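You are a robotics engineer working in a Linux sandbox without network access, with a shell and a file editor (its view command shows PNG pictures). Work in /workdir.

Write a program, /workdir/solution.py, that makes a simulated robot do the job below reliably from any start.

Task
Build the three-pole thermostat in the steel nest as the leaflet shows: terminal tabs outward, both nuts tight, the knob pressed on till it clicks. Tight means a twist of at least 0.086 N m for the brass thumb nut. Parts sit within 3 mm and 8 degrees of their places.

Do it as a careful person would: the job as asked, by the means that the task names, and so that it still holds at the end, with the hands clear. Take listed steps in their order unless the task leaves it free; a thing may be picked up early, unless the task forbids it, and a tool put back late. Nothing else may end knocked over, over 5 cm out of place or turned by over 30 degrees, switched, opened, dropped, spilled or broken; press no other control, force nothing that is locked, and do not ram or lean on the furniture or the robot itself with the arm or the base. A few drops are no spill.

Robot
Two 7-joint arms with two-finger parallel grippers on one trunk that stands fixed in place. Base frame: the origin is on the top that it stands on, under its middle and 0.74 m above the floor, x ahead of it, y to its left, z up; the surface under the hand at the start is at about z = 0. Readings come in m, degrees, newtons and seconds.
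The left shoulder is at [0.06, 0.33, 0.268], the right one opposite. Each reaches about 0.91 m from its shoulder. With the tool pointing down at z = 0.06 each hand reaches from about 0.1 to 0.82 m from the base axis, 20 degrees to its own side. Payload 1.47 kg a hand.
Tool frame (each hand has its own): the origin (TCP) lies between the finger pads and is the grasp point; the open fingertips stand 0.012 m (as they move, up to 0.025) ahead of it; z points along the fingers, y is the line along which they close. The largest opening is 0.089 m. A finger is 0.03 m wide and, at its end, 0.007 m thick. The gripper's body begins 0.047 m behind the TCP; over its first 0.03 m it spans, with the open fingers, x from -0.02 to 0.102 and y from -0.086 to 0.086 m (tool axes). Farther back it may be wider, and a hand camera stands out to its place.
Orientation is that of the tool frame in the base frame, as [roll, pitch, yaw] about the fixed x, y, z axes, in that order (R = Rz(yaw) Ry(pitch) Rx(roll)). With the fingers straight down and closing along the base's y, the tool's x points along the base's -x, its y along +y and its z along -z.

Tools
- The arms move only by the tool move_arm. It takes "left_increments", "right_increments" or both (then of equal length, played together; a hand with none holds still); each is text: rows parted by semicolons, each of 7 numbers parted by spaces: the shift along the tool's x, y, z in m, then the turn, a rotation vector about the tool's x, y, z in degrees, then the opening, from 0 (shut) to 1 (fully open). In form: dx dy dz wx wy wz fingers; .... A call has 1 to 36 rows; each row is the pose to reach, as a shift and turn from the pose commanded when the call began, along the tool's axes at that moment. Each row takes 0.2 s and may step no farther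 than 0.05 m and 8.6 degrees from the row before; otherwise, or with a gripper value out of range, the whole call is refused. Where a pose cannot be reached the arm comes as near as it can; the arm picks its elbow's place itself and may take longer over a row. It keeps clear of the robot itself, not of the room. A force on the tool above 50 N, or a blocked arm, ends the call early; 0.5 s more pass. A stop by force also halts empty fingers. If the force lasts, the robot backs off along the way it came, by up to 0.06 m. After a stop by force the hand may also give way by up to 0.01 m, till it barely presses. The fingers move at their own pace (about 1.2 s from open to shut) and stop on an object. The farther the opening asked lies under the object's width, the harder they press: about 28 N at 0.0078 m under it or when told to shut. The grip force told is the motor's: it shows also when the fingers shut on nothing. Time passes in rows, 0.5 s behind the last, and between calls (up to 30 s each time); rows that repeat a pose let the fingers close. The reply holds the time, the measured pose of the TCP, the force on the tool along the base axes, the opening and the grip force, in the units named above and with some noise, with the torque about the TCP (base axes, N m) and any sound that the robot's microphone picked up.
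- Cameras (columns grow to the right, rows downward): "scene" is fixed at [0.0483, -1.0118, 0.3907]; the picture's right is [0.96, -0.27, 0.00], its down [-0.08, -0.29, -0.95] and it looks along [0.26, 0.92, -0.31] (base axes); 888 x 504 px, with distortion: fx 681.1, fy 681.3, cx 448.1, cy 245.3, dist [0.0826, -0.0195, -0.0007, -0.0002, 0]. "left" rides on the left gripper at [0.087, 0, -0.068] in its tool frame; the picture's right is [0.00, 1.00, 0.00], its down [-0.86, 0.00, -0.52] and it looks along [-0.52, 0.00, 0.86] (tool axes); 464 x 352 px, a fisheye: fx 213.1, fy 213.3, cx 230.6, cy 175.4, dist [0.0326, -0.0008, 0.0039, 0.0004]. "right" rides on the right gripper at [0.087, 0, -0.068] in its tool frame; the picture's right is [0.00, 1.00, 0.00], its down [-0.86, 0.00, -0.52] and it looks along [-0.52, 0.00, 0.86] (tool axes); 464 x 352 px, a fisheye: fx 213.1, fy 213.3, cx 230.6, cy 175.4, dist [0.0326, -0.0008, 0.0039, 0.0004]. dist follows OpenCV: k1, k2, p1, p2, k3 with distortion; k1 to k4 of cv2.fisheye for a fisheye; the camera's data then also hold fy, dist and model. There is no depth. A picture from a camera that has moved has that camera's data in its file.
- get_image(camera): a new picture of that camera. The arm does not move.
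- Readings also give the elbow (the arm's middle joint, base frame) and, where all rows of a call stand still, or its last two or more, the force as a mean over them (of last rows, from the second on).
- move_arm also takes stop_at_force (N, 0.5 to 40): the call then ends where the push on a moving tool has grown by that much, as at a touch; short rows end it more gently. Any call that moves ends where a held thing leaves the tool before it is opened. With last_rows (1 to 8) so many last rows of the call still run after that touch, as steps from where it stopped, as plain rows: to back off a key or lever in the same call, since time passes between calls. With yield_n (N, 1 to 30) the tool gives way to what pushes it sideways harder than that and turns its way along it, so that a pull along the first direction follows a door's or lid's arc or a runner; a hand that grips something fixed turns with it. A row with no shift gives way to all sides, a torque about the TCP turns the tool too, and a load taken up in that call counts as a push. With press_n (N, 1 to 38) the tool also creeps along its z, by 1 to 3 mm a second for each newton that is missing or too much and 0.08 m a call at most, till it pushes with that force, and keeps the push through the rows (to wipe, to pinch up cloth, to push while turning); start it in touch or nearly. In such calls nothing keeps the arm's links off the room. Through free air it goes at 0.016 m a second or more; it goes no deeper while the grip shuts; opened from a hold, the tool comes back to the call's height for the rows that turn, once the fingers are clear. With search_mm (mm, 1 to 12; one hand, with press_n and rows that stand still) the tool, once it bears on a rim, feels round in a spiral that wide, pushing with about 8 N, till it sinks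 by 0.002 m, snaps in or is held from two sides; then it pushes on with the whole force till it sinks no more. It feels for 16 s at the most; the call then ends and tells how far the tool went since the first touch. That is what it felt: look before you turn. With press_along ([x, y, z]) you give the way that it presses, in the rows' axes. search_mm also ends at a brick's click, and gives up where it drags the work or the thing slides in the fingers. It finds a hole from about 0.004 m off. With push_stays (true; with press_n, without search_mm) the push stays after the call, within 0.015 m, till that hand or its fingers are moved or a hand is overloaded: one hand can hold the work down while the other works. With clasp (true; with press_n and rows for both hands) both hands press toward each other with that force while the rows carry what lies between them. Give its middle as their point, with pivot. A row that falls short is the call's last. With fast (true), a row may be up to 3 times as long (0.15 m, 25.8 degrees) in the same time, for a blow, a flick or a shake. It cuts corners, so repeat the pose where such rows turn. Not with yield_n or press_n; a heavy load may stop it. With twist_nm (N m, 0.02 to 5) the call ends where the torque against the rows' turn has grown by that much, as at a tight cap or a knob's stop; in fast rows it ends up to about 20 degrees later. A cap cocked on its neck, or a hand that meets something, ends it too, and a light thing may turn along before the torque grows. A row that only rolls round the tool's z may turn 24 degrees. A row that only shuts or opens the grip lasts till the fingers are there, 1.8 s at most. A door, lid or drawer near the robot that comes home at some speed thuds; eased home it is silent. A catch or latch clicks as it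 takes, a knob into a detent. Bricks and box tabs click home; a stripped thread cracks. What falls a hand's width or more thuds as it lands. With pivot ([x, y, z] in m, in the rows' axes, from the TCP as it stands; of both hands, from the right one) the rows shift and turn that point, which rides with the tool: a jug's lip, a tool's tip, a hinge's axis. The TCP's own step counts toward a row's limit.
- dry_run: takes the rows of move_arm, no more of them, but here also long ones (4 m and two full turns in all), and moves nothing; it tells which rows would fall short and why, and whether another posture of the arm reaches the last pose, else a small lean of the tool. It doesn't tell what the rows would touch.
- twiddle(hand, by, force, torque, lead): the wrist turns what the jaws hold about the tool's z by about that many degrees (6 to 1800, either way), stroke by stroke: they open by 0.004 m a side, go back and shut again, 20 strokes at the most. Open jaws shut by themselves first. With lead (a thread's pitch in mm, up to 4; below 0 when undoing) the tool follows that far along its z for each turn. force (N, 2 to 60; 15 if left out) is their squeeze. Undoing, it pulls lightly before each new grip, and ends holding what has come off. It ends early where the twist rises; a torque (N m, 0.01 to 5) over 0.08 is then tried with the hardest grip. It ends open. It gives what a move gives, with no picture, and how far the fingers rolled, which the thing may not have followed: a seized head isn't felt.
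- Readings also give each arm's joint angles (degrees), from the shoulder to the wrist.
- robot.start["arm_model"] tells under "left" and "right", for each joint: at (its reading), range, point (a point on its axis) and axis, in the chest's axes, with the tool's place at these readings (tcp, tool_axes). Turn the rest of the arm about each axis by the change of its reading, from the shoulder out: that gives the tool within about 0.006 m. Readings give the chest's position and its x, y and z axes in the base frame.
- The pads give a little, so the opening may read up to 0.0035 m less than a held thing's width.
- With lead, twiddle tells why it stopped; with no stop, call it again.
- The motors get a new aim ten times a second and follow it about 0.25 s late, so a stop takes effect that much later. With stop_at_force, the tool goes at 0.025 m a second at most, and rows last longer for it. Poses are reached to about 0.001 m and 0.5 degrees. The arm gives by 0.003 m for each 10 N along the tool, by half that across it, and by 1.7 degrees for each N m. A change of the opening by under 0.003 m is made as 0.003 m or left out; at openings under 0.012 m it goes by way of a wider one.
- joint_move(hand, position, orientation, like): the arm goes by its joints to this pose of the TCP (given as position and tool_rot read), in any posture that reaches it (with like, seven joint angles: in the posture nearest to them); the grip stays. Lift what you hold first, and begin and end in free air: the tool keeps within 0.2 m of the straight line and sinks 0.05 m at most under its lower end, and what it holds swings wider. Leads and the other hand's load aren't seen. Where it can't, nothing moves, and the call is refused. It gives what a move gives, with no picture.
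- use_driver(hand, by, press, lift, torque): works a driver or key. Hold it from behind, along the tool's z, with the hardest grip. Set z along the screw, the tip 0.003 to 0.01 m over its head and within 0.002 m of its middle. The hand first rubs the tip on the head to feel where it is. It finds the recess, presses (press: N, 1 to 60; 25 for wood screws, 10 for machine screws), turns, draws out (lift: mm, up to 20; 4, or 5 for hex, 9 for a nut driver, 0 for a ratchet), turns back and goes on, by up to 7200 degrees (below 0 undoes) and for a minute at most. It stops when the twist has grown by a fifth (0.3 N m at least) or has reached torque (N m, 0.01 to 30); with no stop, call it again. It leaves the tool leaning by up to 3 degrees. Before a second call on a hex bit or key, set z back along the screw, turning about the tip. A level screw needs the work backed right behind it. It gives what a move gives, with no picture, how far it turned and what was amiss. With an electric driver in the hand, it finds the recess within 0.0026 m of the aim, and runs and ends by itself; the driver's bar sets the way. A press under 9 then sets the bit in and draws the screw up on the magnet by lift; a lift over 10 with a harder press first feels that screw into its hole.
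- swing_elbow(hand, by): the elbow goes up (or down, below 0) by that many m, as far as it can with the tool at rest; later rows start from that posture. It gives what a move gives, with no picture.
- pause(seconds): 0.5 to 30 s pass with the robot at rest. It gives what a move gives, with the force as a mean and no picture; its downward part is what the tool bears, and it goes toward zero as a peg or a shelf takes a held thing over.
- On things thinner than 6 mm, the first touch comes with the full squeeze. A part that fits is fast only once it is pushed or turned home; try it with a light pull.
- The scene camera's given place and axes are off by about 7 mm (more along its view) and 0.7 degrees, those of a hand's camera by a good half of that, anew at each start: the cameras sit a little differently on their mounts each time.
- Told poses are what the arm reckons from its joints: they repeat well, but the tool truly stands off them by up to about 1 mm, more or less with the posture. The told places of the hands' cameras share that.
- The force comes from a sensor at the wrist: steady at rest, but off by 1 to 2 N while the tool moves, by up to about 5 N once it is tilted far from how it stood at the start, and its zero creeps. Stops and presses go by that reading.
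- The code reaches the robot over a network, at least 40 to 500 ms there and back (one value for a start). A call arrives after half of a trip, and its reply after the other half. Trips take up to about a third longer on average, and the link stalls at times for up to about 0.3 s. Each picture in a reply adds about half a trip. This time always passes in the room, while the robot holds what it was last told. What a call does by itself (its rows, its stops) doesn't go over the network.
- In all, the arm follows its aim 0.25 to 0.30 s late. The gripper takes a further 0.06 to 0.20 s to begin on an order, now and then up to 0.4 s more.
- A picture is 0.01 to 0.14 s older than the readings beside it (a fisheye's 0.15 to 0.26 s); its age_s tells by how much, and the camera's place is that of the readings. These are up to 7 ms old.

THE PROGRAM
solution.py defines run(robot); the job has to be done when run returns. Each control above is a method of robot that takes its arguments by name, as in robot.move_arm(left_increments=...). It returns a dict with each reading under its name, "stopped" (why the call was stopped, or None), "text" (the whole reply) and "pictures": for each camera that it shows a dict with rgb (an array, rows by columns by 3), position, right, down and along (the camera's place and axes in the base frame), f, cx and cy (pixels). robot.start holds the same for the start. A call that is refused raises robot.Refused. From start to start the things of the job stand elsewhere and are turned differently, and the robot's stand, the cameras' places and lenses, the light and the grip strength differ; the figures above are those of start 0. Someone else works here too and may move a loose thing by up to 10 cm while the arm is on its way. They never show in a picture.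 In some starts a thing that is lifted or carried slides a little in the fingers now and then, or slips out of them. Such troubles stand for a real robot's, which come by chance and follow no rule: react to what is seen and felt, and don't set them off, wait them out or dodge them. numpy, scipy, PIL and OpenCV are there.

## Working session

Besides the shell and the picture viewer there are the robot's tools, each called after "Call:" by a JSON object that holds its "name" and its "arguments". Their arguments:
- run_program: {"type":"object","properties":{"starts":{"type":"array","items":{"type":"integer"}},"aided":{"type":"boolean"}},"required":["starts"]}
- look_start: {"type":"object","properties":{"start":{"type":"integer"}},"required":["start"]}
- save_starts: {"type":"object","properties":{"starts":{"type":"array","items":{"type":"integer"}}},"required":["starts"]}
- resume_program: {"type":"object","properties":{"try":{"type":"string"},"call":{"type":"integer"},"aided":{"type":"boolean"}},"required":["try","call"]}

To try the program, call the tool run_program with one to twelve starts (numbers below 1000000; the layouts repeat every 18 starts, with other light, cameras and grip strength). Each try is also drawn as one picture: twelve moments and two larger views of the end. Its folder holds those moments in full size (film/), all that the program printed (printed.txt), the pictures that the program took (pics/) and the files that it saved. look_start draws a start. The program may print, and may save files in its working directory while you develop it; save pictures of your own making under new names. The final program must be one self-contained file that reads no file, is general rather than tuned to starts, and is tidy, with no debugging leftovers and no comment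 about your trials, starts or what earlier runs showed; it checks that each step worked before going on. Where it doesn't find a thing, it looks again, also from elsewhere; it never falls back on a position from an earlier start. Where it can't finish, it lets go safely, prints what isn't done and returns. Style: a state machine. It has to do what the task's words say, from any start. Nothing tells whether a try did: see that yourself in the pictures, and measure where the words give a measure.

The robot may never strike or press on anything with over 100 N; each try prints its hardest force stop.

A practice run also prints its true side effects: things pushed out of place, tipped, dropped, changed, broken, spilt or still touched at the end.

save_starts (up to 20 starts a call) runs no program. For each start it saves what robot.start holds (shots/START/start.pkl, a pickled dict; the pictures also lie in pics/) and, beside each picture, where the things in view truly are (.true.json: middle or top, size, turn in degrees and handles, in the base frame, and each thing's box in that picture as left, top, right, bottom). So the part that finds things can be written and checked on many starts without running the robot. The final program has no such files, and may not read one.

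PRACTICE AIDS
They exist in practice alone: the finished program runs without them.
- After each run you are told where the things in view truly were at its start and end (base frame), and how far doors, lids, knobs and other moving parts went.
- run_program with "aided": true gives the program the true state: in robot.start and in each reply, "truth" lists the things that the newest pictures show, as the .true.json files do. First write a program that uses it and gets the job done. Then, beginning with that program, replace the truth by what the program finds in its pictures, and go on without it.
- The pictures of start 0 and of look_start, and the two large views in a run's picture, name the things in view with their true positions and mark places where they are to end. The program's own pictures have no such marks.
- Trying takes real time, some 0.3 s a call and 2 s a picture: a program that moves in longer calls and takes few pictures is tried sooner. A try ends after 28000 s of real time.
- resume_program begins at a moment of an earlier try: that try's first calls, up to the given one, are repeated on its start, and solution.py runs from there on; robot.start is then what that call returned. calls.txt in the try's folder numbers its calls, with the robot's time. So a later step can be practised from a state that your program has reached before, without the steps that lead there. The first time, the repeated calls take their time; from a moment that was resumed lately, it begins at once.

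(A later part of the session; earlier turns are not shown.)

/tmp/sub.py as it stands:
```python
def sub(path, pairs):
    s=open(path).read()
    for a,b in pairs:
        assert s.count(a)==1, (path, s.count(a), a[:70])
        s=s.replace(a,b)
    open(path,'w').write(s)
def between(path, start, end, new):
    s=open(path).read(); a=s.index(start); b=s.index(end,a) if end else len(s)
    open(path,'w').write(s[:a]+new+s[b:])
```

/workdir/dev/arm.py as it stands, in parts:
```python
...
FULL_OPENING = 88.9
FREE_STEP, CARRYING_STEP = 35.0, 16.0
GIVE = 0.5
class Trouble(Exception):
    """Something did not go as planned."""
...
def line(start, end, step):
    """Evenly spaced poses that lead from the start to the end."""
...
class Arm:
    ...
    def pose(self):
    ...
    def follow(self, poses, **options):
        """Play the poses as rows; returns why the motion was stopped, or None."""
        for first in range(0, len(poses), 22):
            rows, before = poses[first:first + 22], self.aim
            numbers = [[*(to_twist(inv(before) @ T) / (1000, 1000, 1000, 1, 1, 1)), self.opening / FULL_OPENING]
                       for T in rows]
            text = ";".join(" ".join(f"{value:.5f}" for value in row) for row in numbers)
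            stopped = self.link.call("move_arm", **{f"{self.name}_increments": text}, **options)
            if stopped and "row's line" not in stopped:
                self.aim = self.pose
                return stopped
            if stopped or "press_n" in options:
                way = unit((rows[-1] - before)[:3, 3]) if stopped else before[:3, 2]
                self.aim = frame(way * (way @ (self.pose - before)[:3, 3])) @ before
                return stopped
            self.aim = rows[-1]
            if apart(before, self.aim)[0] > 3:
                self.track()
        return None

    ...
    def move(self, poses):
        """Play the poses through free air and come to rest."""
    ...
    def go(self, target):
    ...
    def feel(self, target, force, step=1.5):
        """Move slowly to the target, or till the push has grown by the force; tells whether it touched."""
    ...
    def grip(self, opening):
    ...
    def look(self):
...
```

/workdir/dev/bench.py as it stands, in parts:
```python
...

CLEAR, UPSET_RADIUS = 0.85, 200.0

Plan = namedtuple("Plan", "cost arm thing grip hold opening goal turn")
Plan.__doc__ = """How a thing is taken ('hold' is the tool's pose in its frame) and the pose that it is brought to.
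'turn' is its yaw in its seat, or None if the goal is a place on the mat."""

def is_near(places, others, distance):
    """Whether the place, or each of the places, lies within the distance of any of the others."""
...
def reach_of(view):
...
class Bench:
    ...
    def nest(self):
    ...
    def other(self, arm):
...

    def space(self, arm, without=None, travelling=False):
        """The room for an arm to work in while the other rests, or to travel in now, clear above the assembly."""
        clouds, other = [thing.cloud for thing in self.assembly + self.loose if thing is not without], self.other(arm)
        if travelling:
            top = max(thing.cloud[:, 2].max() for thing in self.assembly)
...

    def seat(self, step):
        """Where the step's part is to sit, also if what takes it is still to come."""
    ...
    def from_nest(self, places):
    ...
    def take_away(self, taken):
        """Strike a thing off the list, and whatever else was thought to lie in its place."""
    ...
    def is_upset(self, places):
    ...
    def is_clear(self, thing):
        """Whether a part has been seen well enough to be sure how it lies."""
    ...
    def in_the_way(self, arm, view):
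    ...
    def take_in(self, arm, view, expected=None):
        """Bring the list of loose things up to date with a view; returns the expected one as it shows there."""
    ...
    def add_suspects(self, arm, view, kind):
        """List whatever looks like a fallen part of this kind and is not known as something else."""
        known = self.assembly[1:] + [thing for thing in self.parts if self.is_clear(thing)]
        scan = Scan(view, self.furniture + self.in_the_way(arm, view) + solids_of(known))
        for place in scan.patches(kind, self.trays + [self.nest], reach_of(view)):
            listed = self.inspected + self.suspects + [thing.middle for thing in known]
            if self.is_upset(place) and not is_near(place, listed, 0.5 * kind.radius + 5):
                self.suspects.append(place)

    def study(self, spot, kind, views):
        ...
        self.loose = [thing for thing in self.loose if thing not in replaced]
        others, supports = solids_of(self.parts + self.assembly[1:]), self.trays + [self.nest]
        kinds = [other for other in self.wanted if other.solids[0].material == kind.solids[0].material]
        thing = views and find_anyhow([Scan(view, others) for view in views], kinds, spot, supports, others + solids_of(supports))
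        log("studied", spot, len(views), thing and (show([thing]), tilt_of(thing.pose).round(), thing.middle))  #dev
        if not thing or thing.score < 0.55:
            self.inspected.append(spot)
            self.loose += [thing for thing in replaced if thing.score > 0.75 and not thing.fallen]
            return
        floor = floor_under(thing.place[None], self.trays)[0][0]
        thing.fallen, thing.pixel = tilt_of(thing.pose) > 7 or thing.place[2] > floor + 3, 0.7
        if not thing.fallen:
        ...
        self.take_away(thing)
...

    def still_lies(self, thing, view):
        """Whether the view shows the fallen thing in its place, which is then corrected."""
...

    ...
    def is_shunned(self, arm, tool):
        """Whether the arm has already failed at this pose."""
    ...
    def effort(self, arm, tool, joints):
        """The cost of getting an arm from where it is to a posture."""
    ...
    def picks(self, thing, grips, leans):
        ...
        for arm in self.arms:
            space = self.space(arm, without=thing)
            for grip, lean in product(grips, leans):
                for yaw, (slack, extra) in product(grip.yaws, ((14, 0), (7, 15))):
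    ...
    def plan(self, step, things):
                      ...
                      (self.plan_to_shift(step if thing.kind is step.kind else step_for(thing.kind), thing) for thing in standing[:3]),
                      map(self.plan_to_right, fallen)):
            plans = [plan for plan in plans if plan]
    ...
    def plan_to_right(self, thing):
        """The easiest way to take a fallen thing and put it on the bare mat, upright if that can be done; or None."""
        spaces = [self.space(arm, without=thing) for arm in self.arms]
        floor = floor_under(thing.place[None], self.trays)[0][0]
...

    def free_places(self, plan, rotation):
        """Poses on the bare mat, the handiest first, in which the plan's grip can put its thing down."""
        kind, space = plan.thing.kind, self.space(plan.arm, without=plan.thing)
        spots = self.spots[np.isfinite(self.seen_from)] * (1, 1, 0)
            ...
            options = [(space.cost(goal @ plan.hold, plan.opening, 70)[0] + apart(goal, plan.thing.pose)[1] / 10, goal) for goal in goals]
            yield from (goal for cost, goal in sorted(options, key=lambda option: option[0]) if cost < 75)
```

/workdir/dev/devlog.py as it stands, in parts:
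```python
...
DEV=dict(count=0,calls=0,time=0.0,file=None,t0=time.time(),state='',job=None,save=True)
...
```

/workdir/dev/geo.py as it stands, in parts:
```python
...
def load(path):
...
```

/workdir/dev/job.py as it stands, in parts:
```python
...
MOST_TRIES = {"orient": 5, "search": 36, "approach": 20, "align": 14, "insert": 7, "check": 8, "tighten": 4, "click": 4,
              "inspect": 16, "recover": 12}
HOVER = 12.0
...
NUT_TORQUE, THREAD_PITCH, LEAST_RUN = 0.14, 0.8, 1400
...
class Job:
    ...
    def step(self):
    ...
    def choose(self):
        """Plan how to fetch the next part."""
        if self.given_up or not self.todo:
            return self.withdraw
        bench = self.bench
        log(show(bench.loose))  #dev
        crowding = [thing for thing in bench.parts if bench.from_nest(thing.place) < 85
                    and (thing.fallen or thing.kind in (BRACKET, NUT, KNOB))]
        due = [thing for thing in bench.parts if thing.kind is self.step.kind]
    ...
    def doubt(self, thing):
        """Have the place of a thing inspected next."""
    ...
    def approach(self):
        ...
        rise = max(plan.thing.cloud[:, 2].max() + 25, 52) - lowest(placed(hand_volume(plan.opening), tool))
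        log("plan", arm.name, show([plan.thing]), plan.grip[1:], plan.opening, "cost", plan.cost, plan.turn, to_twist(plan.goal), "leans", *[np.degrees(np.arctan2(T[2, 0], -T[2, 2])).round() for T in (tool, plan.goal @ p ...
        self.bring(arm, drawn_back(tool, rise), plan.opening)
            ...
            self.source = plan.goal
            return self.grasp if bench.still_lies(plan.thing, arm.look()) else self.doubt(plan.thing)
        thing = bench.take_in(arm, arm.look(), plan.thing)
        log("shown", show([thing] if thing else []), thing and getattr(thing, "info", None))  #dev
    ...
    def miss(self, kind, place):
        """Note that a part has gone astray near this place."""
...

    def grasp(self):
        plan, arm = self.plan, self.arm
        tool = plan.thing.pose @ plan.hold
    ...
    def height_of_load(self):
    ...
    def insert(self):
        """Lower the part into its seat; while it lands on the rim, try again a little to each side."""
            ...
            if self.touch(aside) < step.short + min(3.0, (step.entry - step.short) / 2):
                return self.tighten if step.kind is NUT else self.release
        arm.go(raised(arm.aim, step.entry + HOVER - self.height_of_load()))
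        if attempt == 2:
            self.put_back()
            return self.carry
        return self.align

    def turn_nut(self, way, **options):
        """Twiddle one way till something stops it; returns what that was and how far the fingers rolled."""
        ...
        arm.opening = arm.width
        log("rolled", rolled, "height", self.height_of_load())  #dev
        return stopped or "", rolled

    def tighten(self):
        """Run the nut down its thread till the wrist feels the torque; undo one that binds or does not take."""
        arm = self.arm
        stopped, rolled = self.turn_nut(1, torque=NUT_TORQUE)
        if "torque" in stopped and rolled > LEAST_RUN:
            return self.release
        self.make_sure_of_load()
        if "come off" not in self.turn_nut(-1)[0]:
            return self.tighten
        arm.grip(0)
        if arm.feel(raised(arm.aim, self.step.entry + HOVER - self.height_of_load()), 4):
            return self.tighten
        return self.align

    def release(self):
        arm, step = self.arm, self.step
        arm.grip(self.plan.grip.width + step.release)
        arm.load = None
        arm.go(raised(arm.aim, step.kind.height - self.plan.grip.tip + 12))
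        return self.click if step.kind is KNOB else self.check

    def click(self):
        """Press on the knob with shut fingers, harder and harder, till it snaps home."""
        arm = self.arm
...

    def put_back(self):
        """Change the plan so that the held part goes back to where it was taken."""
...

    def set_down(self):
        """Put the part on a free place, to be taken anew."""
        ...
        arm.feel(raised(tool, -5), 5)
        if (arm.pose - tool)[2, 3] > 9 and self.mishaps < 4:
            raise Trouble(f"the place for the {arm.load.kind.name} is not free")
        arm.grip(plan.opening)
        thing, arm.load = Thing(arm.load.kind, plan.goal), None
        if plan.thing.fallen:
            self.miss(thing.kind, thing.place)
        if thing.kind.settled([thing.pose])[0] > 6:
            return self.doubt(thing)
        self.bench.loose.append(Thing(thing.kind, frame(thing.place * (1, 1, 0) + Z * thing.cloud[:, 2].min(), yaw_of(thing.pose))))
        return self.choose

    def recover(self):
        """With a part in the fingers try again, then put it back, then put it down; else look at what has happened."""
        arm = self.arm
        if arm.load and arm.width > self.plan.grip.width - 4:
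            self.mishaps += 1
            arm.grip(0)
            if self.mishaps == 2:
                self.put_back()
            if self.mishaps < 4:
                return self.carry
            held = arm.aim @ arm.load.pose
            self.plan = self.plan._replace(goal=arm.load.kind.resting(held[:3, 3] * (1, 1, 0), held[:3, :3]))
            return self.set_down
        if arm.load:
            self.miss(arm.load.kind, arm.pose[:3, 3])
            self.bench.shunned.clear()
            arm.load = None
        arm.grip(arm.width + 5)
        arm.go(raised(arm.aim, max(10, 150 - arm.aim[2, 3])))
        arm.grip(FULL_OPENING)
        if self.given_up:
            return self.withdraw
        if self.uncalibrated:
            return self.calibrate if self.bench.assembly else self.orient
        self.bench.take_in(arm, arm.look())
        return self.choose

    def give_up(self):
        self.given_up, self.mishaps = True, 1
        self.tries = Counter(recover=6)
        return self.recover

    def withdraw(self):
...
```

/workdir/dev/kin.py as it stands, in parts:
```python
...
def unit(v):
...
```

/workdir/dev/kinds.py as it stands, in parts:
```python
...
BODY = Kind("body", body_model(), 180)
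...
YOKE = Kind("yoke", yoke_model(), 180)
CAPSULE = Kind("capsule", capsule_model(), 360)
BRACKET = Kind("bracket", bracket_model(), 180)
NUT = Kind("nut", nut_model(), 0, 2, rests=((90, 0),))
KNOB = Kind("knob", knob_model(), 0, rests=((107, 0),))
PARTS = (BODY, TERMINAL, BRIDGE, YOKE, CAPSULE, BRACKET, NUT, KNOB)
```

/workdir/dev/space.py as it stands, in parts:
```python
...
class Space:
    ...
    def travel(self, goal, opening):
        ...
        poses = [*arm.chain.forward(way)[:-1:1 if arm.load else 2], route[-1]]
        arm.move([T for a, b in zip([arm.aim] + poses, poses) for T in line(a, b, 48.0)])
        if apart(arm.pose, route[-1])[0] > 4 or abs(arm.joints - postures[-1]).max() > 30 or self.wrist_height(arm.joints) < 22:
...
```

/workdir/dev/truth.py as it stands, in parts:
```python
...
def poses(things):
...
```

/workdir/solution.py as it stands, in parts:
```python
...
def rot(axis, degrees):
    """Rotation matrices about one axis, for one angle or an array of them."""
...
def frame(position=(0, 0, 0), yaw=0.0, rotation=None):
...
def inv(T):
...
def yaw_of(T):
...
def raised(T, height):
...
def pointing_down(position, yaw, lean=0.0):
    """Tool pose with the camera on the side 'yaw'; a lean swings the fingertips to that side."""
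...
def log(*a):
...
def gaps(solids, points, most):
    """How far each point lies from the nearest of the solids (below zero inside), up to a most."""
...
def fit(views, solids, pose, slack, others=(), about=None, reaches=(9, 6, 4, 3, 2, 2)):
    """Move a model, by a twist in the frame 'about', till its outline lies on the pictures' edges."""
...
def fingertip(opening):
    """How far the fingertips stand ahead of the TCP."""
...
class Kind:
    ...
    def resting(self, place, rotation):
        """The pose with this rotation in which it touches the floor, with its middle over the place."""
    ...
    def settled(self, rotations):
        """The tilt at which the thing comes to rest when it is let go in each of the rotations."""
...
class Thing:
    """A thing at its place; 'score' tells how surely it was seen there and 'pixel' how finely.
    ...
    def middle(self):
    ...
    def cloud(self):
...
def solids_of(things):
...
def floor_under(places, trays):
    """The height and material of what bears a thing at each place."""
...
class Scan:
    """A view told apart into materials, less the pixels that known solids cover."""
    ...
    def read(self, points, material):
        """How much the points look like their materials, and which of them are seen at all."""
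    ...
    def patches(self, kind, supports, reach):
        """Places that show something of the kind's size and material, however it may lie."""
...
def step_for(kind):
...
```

```bash
cd /workdir/dev; cat > /tmp/e1.py <<'E'
from sub import *
sub('arm.py',[
('''            rows, before = poses[first:first + 22], self.aim
''','''            rows, before = line(self.aim, poses[first], LONGEST_STEP) + poses[first + 1:first + 22], self.aim
'''),
('FREE_STEP, CARRYING_STEP = 35.0, 16.0','LONGEST_STEP, FREE_STEP, CARRYING_STEP = 48.0, 35.0, 16.0'),
])
sub('space.py',[('line(a, b, 48.0)','line(a, b, LONGEST_STEP)')])
sub('bench.py',[
('def space(self, arm, without=None, travelling=False):','def space(self, arm, without=(), travelling=False):'),
('if thing is not without]','if thing not in without]'),
('space = self.space(arm, without=thing)\n','space = self.space(arm, without=[thing])\n'),
('spaces = [self.space(arm, without=thing) for','spaces = [self.space(arm, without=[thing]) for'),
('self.space(plan.arm, without=plan.thing)','self.space(plan.arm, without=[plan.thing])'),
('map(self.plan_to_right, fallen)):','map(self.plan_to_right, fallen), map(self.plan_to_drag, fallen)):'),
('''    def free_places(self, plan, rotation):''','''    def plan_to_drag(self, thing):
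        """The easiest way to put the shut fingertips on a fallen thing and draw it toward more room, or None."""
        heights, points = thing.cloud[:, 2], self.space(self.arms[0], without=[thing]).things
        top, tree = thing.cloud[heights > heights.max() - 1].mean(0), KDTree(points[points[:, 2] > heights.min() + 3, :2])
        ways = DRAG * rot(Z, np.arange(0, 360, 30.0)) @ X
        way, plans = ways[np.argmax(np.min([tree.query((top + k * ways)[:, :2])[0] / k for k in (0.5, 1)], axis=0))], []
        for arm in self.arms:
            space = self.space(arm, without=[other for other in self.parts if other.fallen])
            for yaw, shift in product(range(0, 360, 15), (0, 12, -12)):
                tool = pointing_down(top - Z, yaw) @ frame((shift, 0, -fingertip(0)))
                cost, joints = space.cost(tool, 0, 50)
                if np.isfinite(cost) and not self.is_shunned(arm, tool):
                    cost += space.cost(frame(way) @ tool, 0, 50)[0] + self.effort(arm, tool, joints) + abs(shift)
                    plans.append(Plan(cost, arm, thing, None, inv(thing.pose) @ tool, 0, frame(way) @ thing.pose, None))
        return min((plan for plan in plans if np.isfinite(plan.cost)), key=lambda plan: plan.cost, default=None)

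    def free_places(self, plan, rotation):'''),
('''            yield from (goal for cost, goal in sorted(options, key=lambda option: option[0]) if cost < 75)''',
 '''            yield from (goal for cost, goal in sorted(options, key=lambda option: option[0])
                        if cost < 75 and not self.is_shunned(plan.arm, goal @ plan.hold))'''),
('CLEAR, UPSET_RADIUS = 0.85, 200.0','CLEAR, UPSET_RADIUS, NEST_RADIUS, DRAG = 0.85, 200.0, 85.0, 28.0'),
("""'turn' is its yaw in its seat, or None if the goal is a place on the mat.""","""'turn' is its yaw in its seat, or None if the goal is a place on the mat. Without a grip the thing is dragged."""),
('''        known = self.assembly[1:] + [thing for thing in self.parts if self.is_clear(thing)]
        scan = Scan(view, self.furniture + self.in_the_way(arm, view) + solids_of(known))
        for place in scan.patches(kind, self.trays + [self.nest], reach_of(view)):
            listed = self.inspected + self.suspects + [thing.middle for thing in known]
''','''        known = [thing for thing in self.parts if self.is_clear(thing)]
        scan = Scan(view, self.furniture + self.in_the_way(arm, view) + solids_of(known))
        for place in scan.patches(kind, self.trays + self.assembly, reach_of(view)):
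            listed = self.inspected + self.suspects + [thing.middle for thing in known]
'''),
('''        others, supports = solids_of(self.parts + self.assembly[1:]), self.trays + [self.nest]
''','''        others, supports = solids_of(self.parts), self.trays + self.assembly
'''),
('''        if not thing or thing.score < 0.55:
''','''        if not thing or thing.score < 0.55 or gaps(solids_of(self.assembly), thing.middle[None], 5)[0] < 1:
'''),
('''        floor = floor_under(thing.place[None], self.trays)[0][0]
        thing.fallen, thing.pixel''','''        if thing.kind is NUT and any(old.fallen and old.pose[:3, 2] @ thing.pose[:3, 2] < 0 for old in replaced):
            thing.pose = thing.pose @ OTHER_FACE
        floor = floor_under(thing.place[None], self.trays)[0][0]
        thing.fallen, thing.pixel'''),
('''    def still_lies(self, thing, view):''','''    def stays_seated(self, view):
        """Whether the view shows the part fitted last in its seat."""
        last = self.assembly[-1]
        return fit([view], last.kind.solids, last.pose, (2, 2, 1, 1, 1, 2), solids_of(self.assembly[:-1])).quality > 0.3

    def still_lies(self, thing, view):'''),
])
sub('kinds.py',[('PARTS = (BODY','OTHER_FACE = frame(NUT.height * Z, rotation=rot(X, 180.0))\nPARTS = (BODY')])
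sub('job.py',[
('''        crowding = [thing for thing in bench.parts if bench.from_nest(thing.place) < 85
''','''        if is_near(bench.nest.place, bench.suspects, NEST_RADIUS):
            return self.inspect
        crowding = [thing for thing in bench.parts if bench.from_nest(thing.place) < NEST_RADIUS
'''),
('plan.grip[1:], plan.opening','plan.grip and plan.grip[1:], plan.opening'),
('''            return self.grasp if bench.still_lies(plan.thing, arm.look()) else self.doubt(plan.thing)
''','''            if not bench.still_lies(plan.thing, arm.look()):
                return self.doubt(plan.thing)
            return self.grasp if plan.grip else self.drag
'''),
('''    def grasp(self):
''','''    def drag(self):
        """Draw a fallen part out of a cramped place."""
        plan, arm = self.plan, self.arm
        arm.feel(raised(plan.thing.pose @ plan.hold, -3), 3, step=3)
        arm.follow(line(arm.aim, frame(plan.goal[:3, 3] - plan.thing.place) @ arm.aim, 2.5), press_n=3)
        arm.aim = arm.pose
        arm.go(raised(arm.aim, 50))
        self.bench.take_away(plan.thing)
        self.miss(plan.thing.kind, plan.thing.place)
        return self.doubt(Thing(plan.thing.kind, plan.goal))

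    def grasp(self):
'''),
('''            self.put_back()
            return self.carry
        return self.align
''','''            return self.put_aside
        return self.align
'''),
('''        """Run the nut down its thread till the wrist feels the torque; undo one that binds or does not take."""''',
 '''        """Run the nut down its thread till the wrist feels the torque; undo one that binds or does not take.
        A nut that has fallen and does not take lies on its other face, which looks the same."""'''),
('''            return self.tighten
        return self.align
''','''            return self.tighten
        if "torque" in stopped or not self.bench.is_upset(self.source[:3, 3]):
            self.plan = self.plan._replace(turn=self.plan.turn + yaw_of(inv(self.seat) @ arm.pose @ arm.load.pose))
            return self.align
        arm.load.pose, self.source = arm.load.pose @ OTHER_FACE, self.source @ OTHER_FACE
        self.plan = self.plan._replace(goal=self.plan.goal @ OTHER_FACE, hold=inv(OTHER_FACE) @ self.plan.hold)
        return self.put_aside
'''),
])
between('job.py','    def put_back(self):','    def set_down(self):','''    def put_aside(self):
        """Change the plan so that the held part goes to a free place, or else back to where it was taken."""
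        self.bench.shunned.append((self.arm, self.plan.goal @ self.plan.hold))
        goal = next(self.bench.free_places(self.plan, self.source[:3, :3]), self.source)
        self.plan = self.plan._replace(goal=goal, turn=None)
        return self.carry

''')
between('job.py','        thing, arm.load = Thing(arm.load.kind, plan.goal), None','    def give_up(self):','''        thing, arm.load = Thing(arm.load.kind, plan.goal), None
        thing.fallen = thing.kind.settled([thing.pose])[0] > 6
        if not thing.fallen:
            thing.pose = frame(thing.place * (1, 1, 0) + Z * thing.cloud[:, 2].min(), yaw_of(thing.pose))
        if plan.thing.fallen or thing.fallen:
            self.miss(thing.kind, thing.place)
        self.bench.loose.append(thing)
        return self.doubt(thing) if thing.fallen else self.choose

    def recover(self):
        """With a part in the fingers try again, then put it aside, then put it down; else let go and survey."""
        arm = self.arm
        if arm.load and arm.width > self.plan.grip.width - 4:
            self.mishaps += 1
            arm.grip(0)
            if self.mishaps < 5:
                arm.go(raised(arm.aim, max(0, 110 - arm.aim[2, 3])))
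                return self.carry if self.mishaps == 1 else self.put_aside
            held = arm.aim @ arm.load.pose
            self.plan = self.plan._replace(goal=arm.load.kind.resting(held[:3, 3] * (1, 1, 0), held[:3, :3]))
            return self.set_down
        if arm.load:
            self.miss(arm.load.kind, arm.pose[:3, 3])
            self.bench.shunned.clear()
            arm.load = None
        arm.grip(arm.width + 5)
        arm.go(raised(arm.aim, max(10, 150 - arm.aim[2, 3])))
        arm.grip(FULL_OPENING)
        if self.given_up:
            return self.withdraw
        if self.uncalibrated:
            return self.calibrate if self.bench.assembly else self.orient
        return self.survey

    def survey(self):
        """Look at what has happened. The capsule only lies in its seat, so a falling part may have knocked it out."""
        bench, view = self.bench, self.arm.look()
        over_nest = bench.from_nest(view.tool[:3, 3]) < NEST_RADIUS
        if over_nest and bench.assembly[-1].kind is CAPSULE and not bench.stays_seated(view):
            self.miss(CAPSULE, bench.assembly.pop().place)
            self.todo.insert(0, step_for(CAPSULE))
        bench.take_in(self.arm, view)
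        bench.add_suspects(self.arm, view, self.step.kind)
        log("suspects", np.round(bench.suspects).tolist())  #dev
        return self.choose

''')
sub('job.py',[('self.mishaps < 4:\n            raise Trouble(f"the place','self.mishaps < 5:\n            raise Trouble(f"the place')])
E
PYTHONPATH=/tmp python /tmp/e1.py && python build.py && python -c "import ast;ast.parse(open('../solution.py').read())" && grep -n "def give_up" -A8 job.py
```

```text
424:    def give_up(self):
425-        self.given_up, self.mishaps = True, 1
426-        self.tries = Counter(recover=6)
427-        return self.recover
428-
429-    def withdraw(self):
430-        if self.bench.assembly:
431-            self.park(self.arm)
432-        return self.report
```

```bash
cd /workdir/dev; cat > /tmp/e2.py <<'E'
from sub import *
between('job.py','    def tighten(self):','    def release(self):','''    def tighten(self):
        """Run the nut down its thread till the wrist feels the torque; undo one that binds or does not take."""
        arm, plan = self.arm, self.plan
        arm.load = None
        stopped, rolled = self.turn_nut(1, torque=NUT_TORQUE)
        if "torque" in stopped and rolled > LEAST_RUN:
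            return self.release
        if "come off" not in self.turn_nut(-1)[0]:
            return self.tighten
        arm.grip(0)
        if arm.feel(raised(arm.aim, HOVER + 2), 4):
            return self.tighten
        arm.load = Thing(NUT, inv(plan.hold))
        self.plan = plan._replace(turn=plan.turn + yaw_of(inv(self.seat) @ arm.pose @ arm.load.pose))
        return self.turn_over if "torque" not in stopped and self.bench.is_upset(self.source[:3, 3]) else self.align

    def turn_over(self):
        """A nut that has fallen and does not take lies on its other face, which looks the same."""
        self.arm.load.pose, self.source = self.arm.load.pose @ OTHER_FACE, self.source @ OTHER_FACE
        self.plan = self.plan._replace(goal=self.plan.goal @ OTHER_FACE, hold=inv(self.arm.load.pose))
        return self.put_aside

''')
sub('job.py',[('log("rolled", rolled, "height", self.height_of_load())','log("rolled", rolled, "height", (inv(self.seat) @ arm.pose @ inv(self.plan.hold))[2, 3])'),
('''        if self.given_up:
            return self.withdraw
        if self.uncalibrated''','''        if self.given_up or not self.todo:
            return self.withdraw
        if self.uncalibrated''')])
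E
PYTHONPATH=/tmp python /tmp/e2.py; cat > xrec.py <<'E'
from job import *
DROPS = {name: 1 for name in XLIST} if False else {}
MOST_TRIES["search"] = 10
class Dropper(Job):
    def carry(self):
        arm, bench, rng = self.arm, self.bench, self.rng
        if DROPS.get(self.step.name) and arm.load.kind is self.step.kind and self.plan.turn is not None:
            mode = DROPS.pop(self.step.name)
            if mode == "seat":
                super().carry()
                arm.go(frame(rot(Z, rng.uniform(0, 360)) @ X * rng.uniform(0, 35) + Z * rng.uniform(12, 25)) @ arm.aim)
                way = unit((arm.aim[:3, 3] - self.source[:3, 3]) * (1, 1, 0)) / 3
            else:
                arm.go(raised(arm.aim, rng.uniform(95, 135) - arm.aim[2, 3]))
                way = (bench.nest.place - arm.aim[:3, 3]) * (1, 1, 0); far = np.linalg.norm(way); way = rot(Z, rng.uniform(-30, 30)) @ way / far
                if mode == "mid":
                    arm.go(frame(way * rng.uniform(0.3, 1) * np.clip(far - 110, 1, 200)) @ arm.aim)
                else:
                    way = Z / 2
            arm.opening = arm.width + rng.choice([4, 12])
            log("DROPPING", self.step.name, mode, arm.aim[:3, 3])
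            arm.move(line(arm.aim, frame(way * 30) @ arm.aim @ frame(yaw=rng.uniform(-10, 10)), 16))
            arm.grip(0)
            raise Trouble("let go on purpose")
        return super().carry()
    def go_on(self):
        log("DONE", self.step.name, dict(self.tries))
        return super().go_on()
    def give_up(self):
        log("give_up", self.step.name, dict(self.tries))
        if self.arm.load or self.step.kind in (BODY, BRACKET, YOKE):
            return super().give_up()
        self.todo.pop(0); self.bench.shunned.clear(); self.bench.suspects.clear(); self.tries.clear(); self.hints = []
        return self.choose
def run(robot):
    DEV["file"] = open("log.txt", "w"); DEV["most"] = 4200
    job = Dropper(robot); DEV["job"] = job
    job.rng = rng = np.random.default_rng(int(robot.start["right_joint angles"][0] * 10) % 1000 + 7)
    for name in ("terminal 1", "terminal 5", "bridge 2", str(rng.choice(["yoke", "capsule", "bracket"])), "nut 1", "nut 2", "knob"):
        DROPS[name] = str(rng.choice(["source", "mid", "seat"]))
    log("DROPS", DROPS)
    job.run(job.orient)
E
sed -i 's/^DROPS = {name.*/DROPS = {}/' xrec.py
(OMP_NUM_THREADS=1 python fake.py 0 1 2 3 4 5 6 7 8 > /tmp/fa.txt 2>&1 &  OMP_NUM_THREADS=1 python fake.py 9 10 11 12 13 14 15 16 17 > /tmp/fb.txt 2>&1; wait); cat /tmp/fa.txt /tmp/fb.txt | cut -c1-230
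```

```text
The thermostat is built.
0 t493 cpu43 sw19 swL92*shift(130,-110) swL21 teL27 teL55 teL29 teL45 teL29 teR35 brR18 brR26 brR31 yoR86 caR23 brR17 nuR16 nuR19 knR5
The thermostat is built.
1 t515 cpu81 sw24 swL13 teL59 teR29 teR46 teR47 teR81 teR33*shift(171,115) teR50 brR16 brR31 brR35 yoR15 caR28 brR22 nuL13 nuR43*shift(452,-124) nuR13 knR30
The thermostat is built.
2 t483 cpu51 sw23 swR39*shift(495,-177) swR73 teR28 teR46 teR28 teR40 teR46 teR37 brR16 brR26 brR37 yoL38 caL9 brR17 nuR8 nuR55 knR10
The thermostat is built.
3 t534 cpu103 sw17 swR56*shift(433,-189) swR8 teR47 teR30 teR42 teR27 teR44 teR25 brR17 brR29 brR29 yoR18 caR21 brR19 nuR9 nuR85*shift(274,51) nuR12 knL44*shift(233,-68) knL3
The thermostat is built.
4 t519 cpu65 sw19 swL7 teL38 teL28 teL39 teL27 teL37 teL27 brL14 brL25 brL25 yoR7 caR19 brR81 nuR40*shift(501,-358) nuR7 nuR49*shift(501,-398) nuR9 knR0
The thermostat is built.
5 t553 cpu53 sw10 swL32*shift(135,-133) swL24 teL39 teL29 teL38 teL29 teL37 teL27 brL27 brL45 brL43 yoL16 caL26 brR41*shift(455,-137) brR14 nuR7 nuR25*shift(455,-97) nuR9 knR1
The thermostat is built.
6 t469 cpu38 sw19 swR22 teR33 teR36 teR33 teR35 teR32 teR36 brR13 brR40 brR26 yoR8 caR15 brR66*shift(498,-308) brR12 nuR11 nuR69 knR14
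The thermostat is built.
7 t475 cpu34 sw17 swL70 teL51 teL30 teL59 teL29 teL48 teL40 brL17 brL29 brL29 yoL10 caL27 brL26 nuR10 nuR45 knR6
The thermostat is built.
8 t488 cpu34 sw19 swL74 teL34 teL51 teL37 teR45 teR36 teR48 brR24 brR40 brR39 yoR19 caR13 brL40 nuR12 nuR72 knR7
The thermostat is built.
9 t504 cpu40 sw16 swL21 teL53 teL43 teR47 teR44 teR55 teR47 brR22 brL28 brL28 yoL9 caL27 brL17 nuR7 nuR79 knR1
The thermostat is built.
10 t565 cpu54 sw23 swL76 teR44 teR36 teR49 teL102 teL52*shift(208,-77) teL40 teL63*shift(208,-77) teL25 brL17 brL29 brL28 yoL10 caL23 brR71 nuR10 nuR15 knL21
The thermostat is built.
11 t525 cpu70 sw24 swR32 teR29 teR40 teR30 teR40 teR28 teR73 brR18 brR32 brR35 yoR21 caR5 brR15 nuR13 nuR40*shift(449,-98) nuR8 knL5
The thermostat is built.
12 t536 cpu87 sw19 swR8 teR32 teR39 teR30 teR40 teR41 teR94 brR26 brR39 brR43 yoR15 caR8 brR79 nuR43*shift(445,-92) nuR22 nuR98*shift(246,67) nuR12 knL23
The thermostat is built.
13 t483 cpu34 sw14 swL9 teL58 teL44 teL49 teR39 teR49 teR46 brR25 brR40 brL29 yoL21 caL20 brR16 nuR7 nuR42 knR3
The thermostat is built.
14 t535 cpu60 sw19 swL61*shift(515,275) swL8 teL65 teL38 teL54 teR28 teR49 teR34 brR16 brR31 brR41 yoR57 caL33*shift(116,-125) caL22 brL13 nuL20 nuL30 knR5
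The thermostat is built.
15 t456 cpu27 sw11 swL26 teL52 teL42 teL42 teL33 teL45 teL39 brL16 brL26 brL27 yoR17 caR33 brR11 nuR8 nuR8 knR16
The thermostat is built.
16 t468 cpu31 sw16 swL25 teL44 teL35 teL41 teL33 teL47 teL42 brL19 brL32 brL29 yoL14 caR20 brR79 nuR7 nuR9 knR2
The thermostat is built.
17 t462 cpu39 sw15 swL34 teL28 teL49 teL41 teL54 teL27 teR35 brR14 brR31 brR35 yoR12 caR12 brL40 nuL19 nuL12 knL0
```

```bash
cd /workdir/dev; python build.py; cat /tmp/stat.py; df -h /workdir | tail -1; du -sh /workdir/runs
```

```text
import re,glob,collections,sys,numpy as np
rows=collections.defaultdict(list); lifts=[]; F=[]
for f in sorted(glob.glob('/workdir/runs/%s_start*/log.txt'%sys.argv[1])):
    cur=None; notes=[]; cnt=collections.Counter()
    for l in open(f):
        m=re.search(r'== (\w+) (.*)',l)
        if m:
            state,step=m.group(1),m.group(2).strip(); cnt[state]+=1
            if state=='insert': cur=[]; rows[re.sub(r' \d','',step) if not step.startswith('terminal') else ('term_mid' if step[-1] in '56' else 'term')].append(cur)
        m=re.search(r'touch \[.*?\] lift (\S+): (\S+) (\S+) (\S+) off .* F \[(.*)\]',l)
        if m: cur.append(float(m.group(3))); lifts.append(float(m.group(1))); F.append([float(x) for x in m.group(5).split()])
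        if 'TROUBLE' in l: notes.append('%s %s@%s: %s'%(step,state,l.split()[0],l.split('TROUBLE')[1].strip()[:60]))
        if 'NOT SEATED' in l: notes.append(step+' NOT SEATED')
        m=re.search(r'rolled (\d+)',l)
        if m and '~' not in l and not 2050<int(m.group(1))<2450: notes.append('rolled '+m.group(1))
        m=re.search(r'true load off \[(.*?)\]',l)
        if m and state=='align' and abs(float(m.group(1).split()[2]))>1.6: notes.append('slide %s %s'%(step[:4],m.group(1).split()[2]))
    print(f.split('/')[3][4:],{k:cnt[k] for k in('search','approach','align','set_down','inspect') if cnt[k]},notes)
for k,v in rows.items():
    n=collections.Counter(len(r) for r in v); last=[r[-1] for r in v if r]
    print('%-12s'%k,dict(sorted(n.items())),'last',np.percentile(last,[0,50,100]).round(1),'first',np.percentile([r[0] for r in v if r],[0,50,100]).round(1), [r for r in v if len(r)>4][:4])
print('lift',np.percentile([x for x in lifts if x>1.2],[0,5,50,95,100]).round(1),'Fz',np.percentile(np.array(F)[:,2],[0,5,50,95,100]).round(1))
/dev/vda        252G  3.2G   78G   4% /
1.7G	/workdir/runs
```

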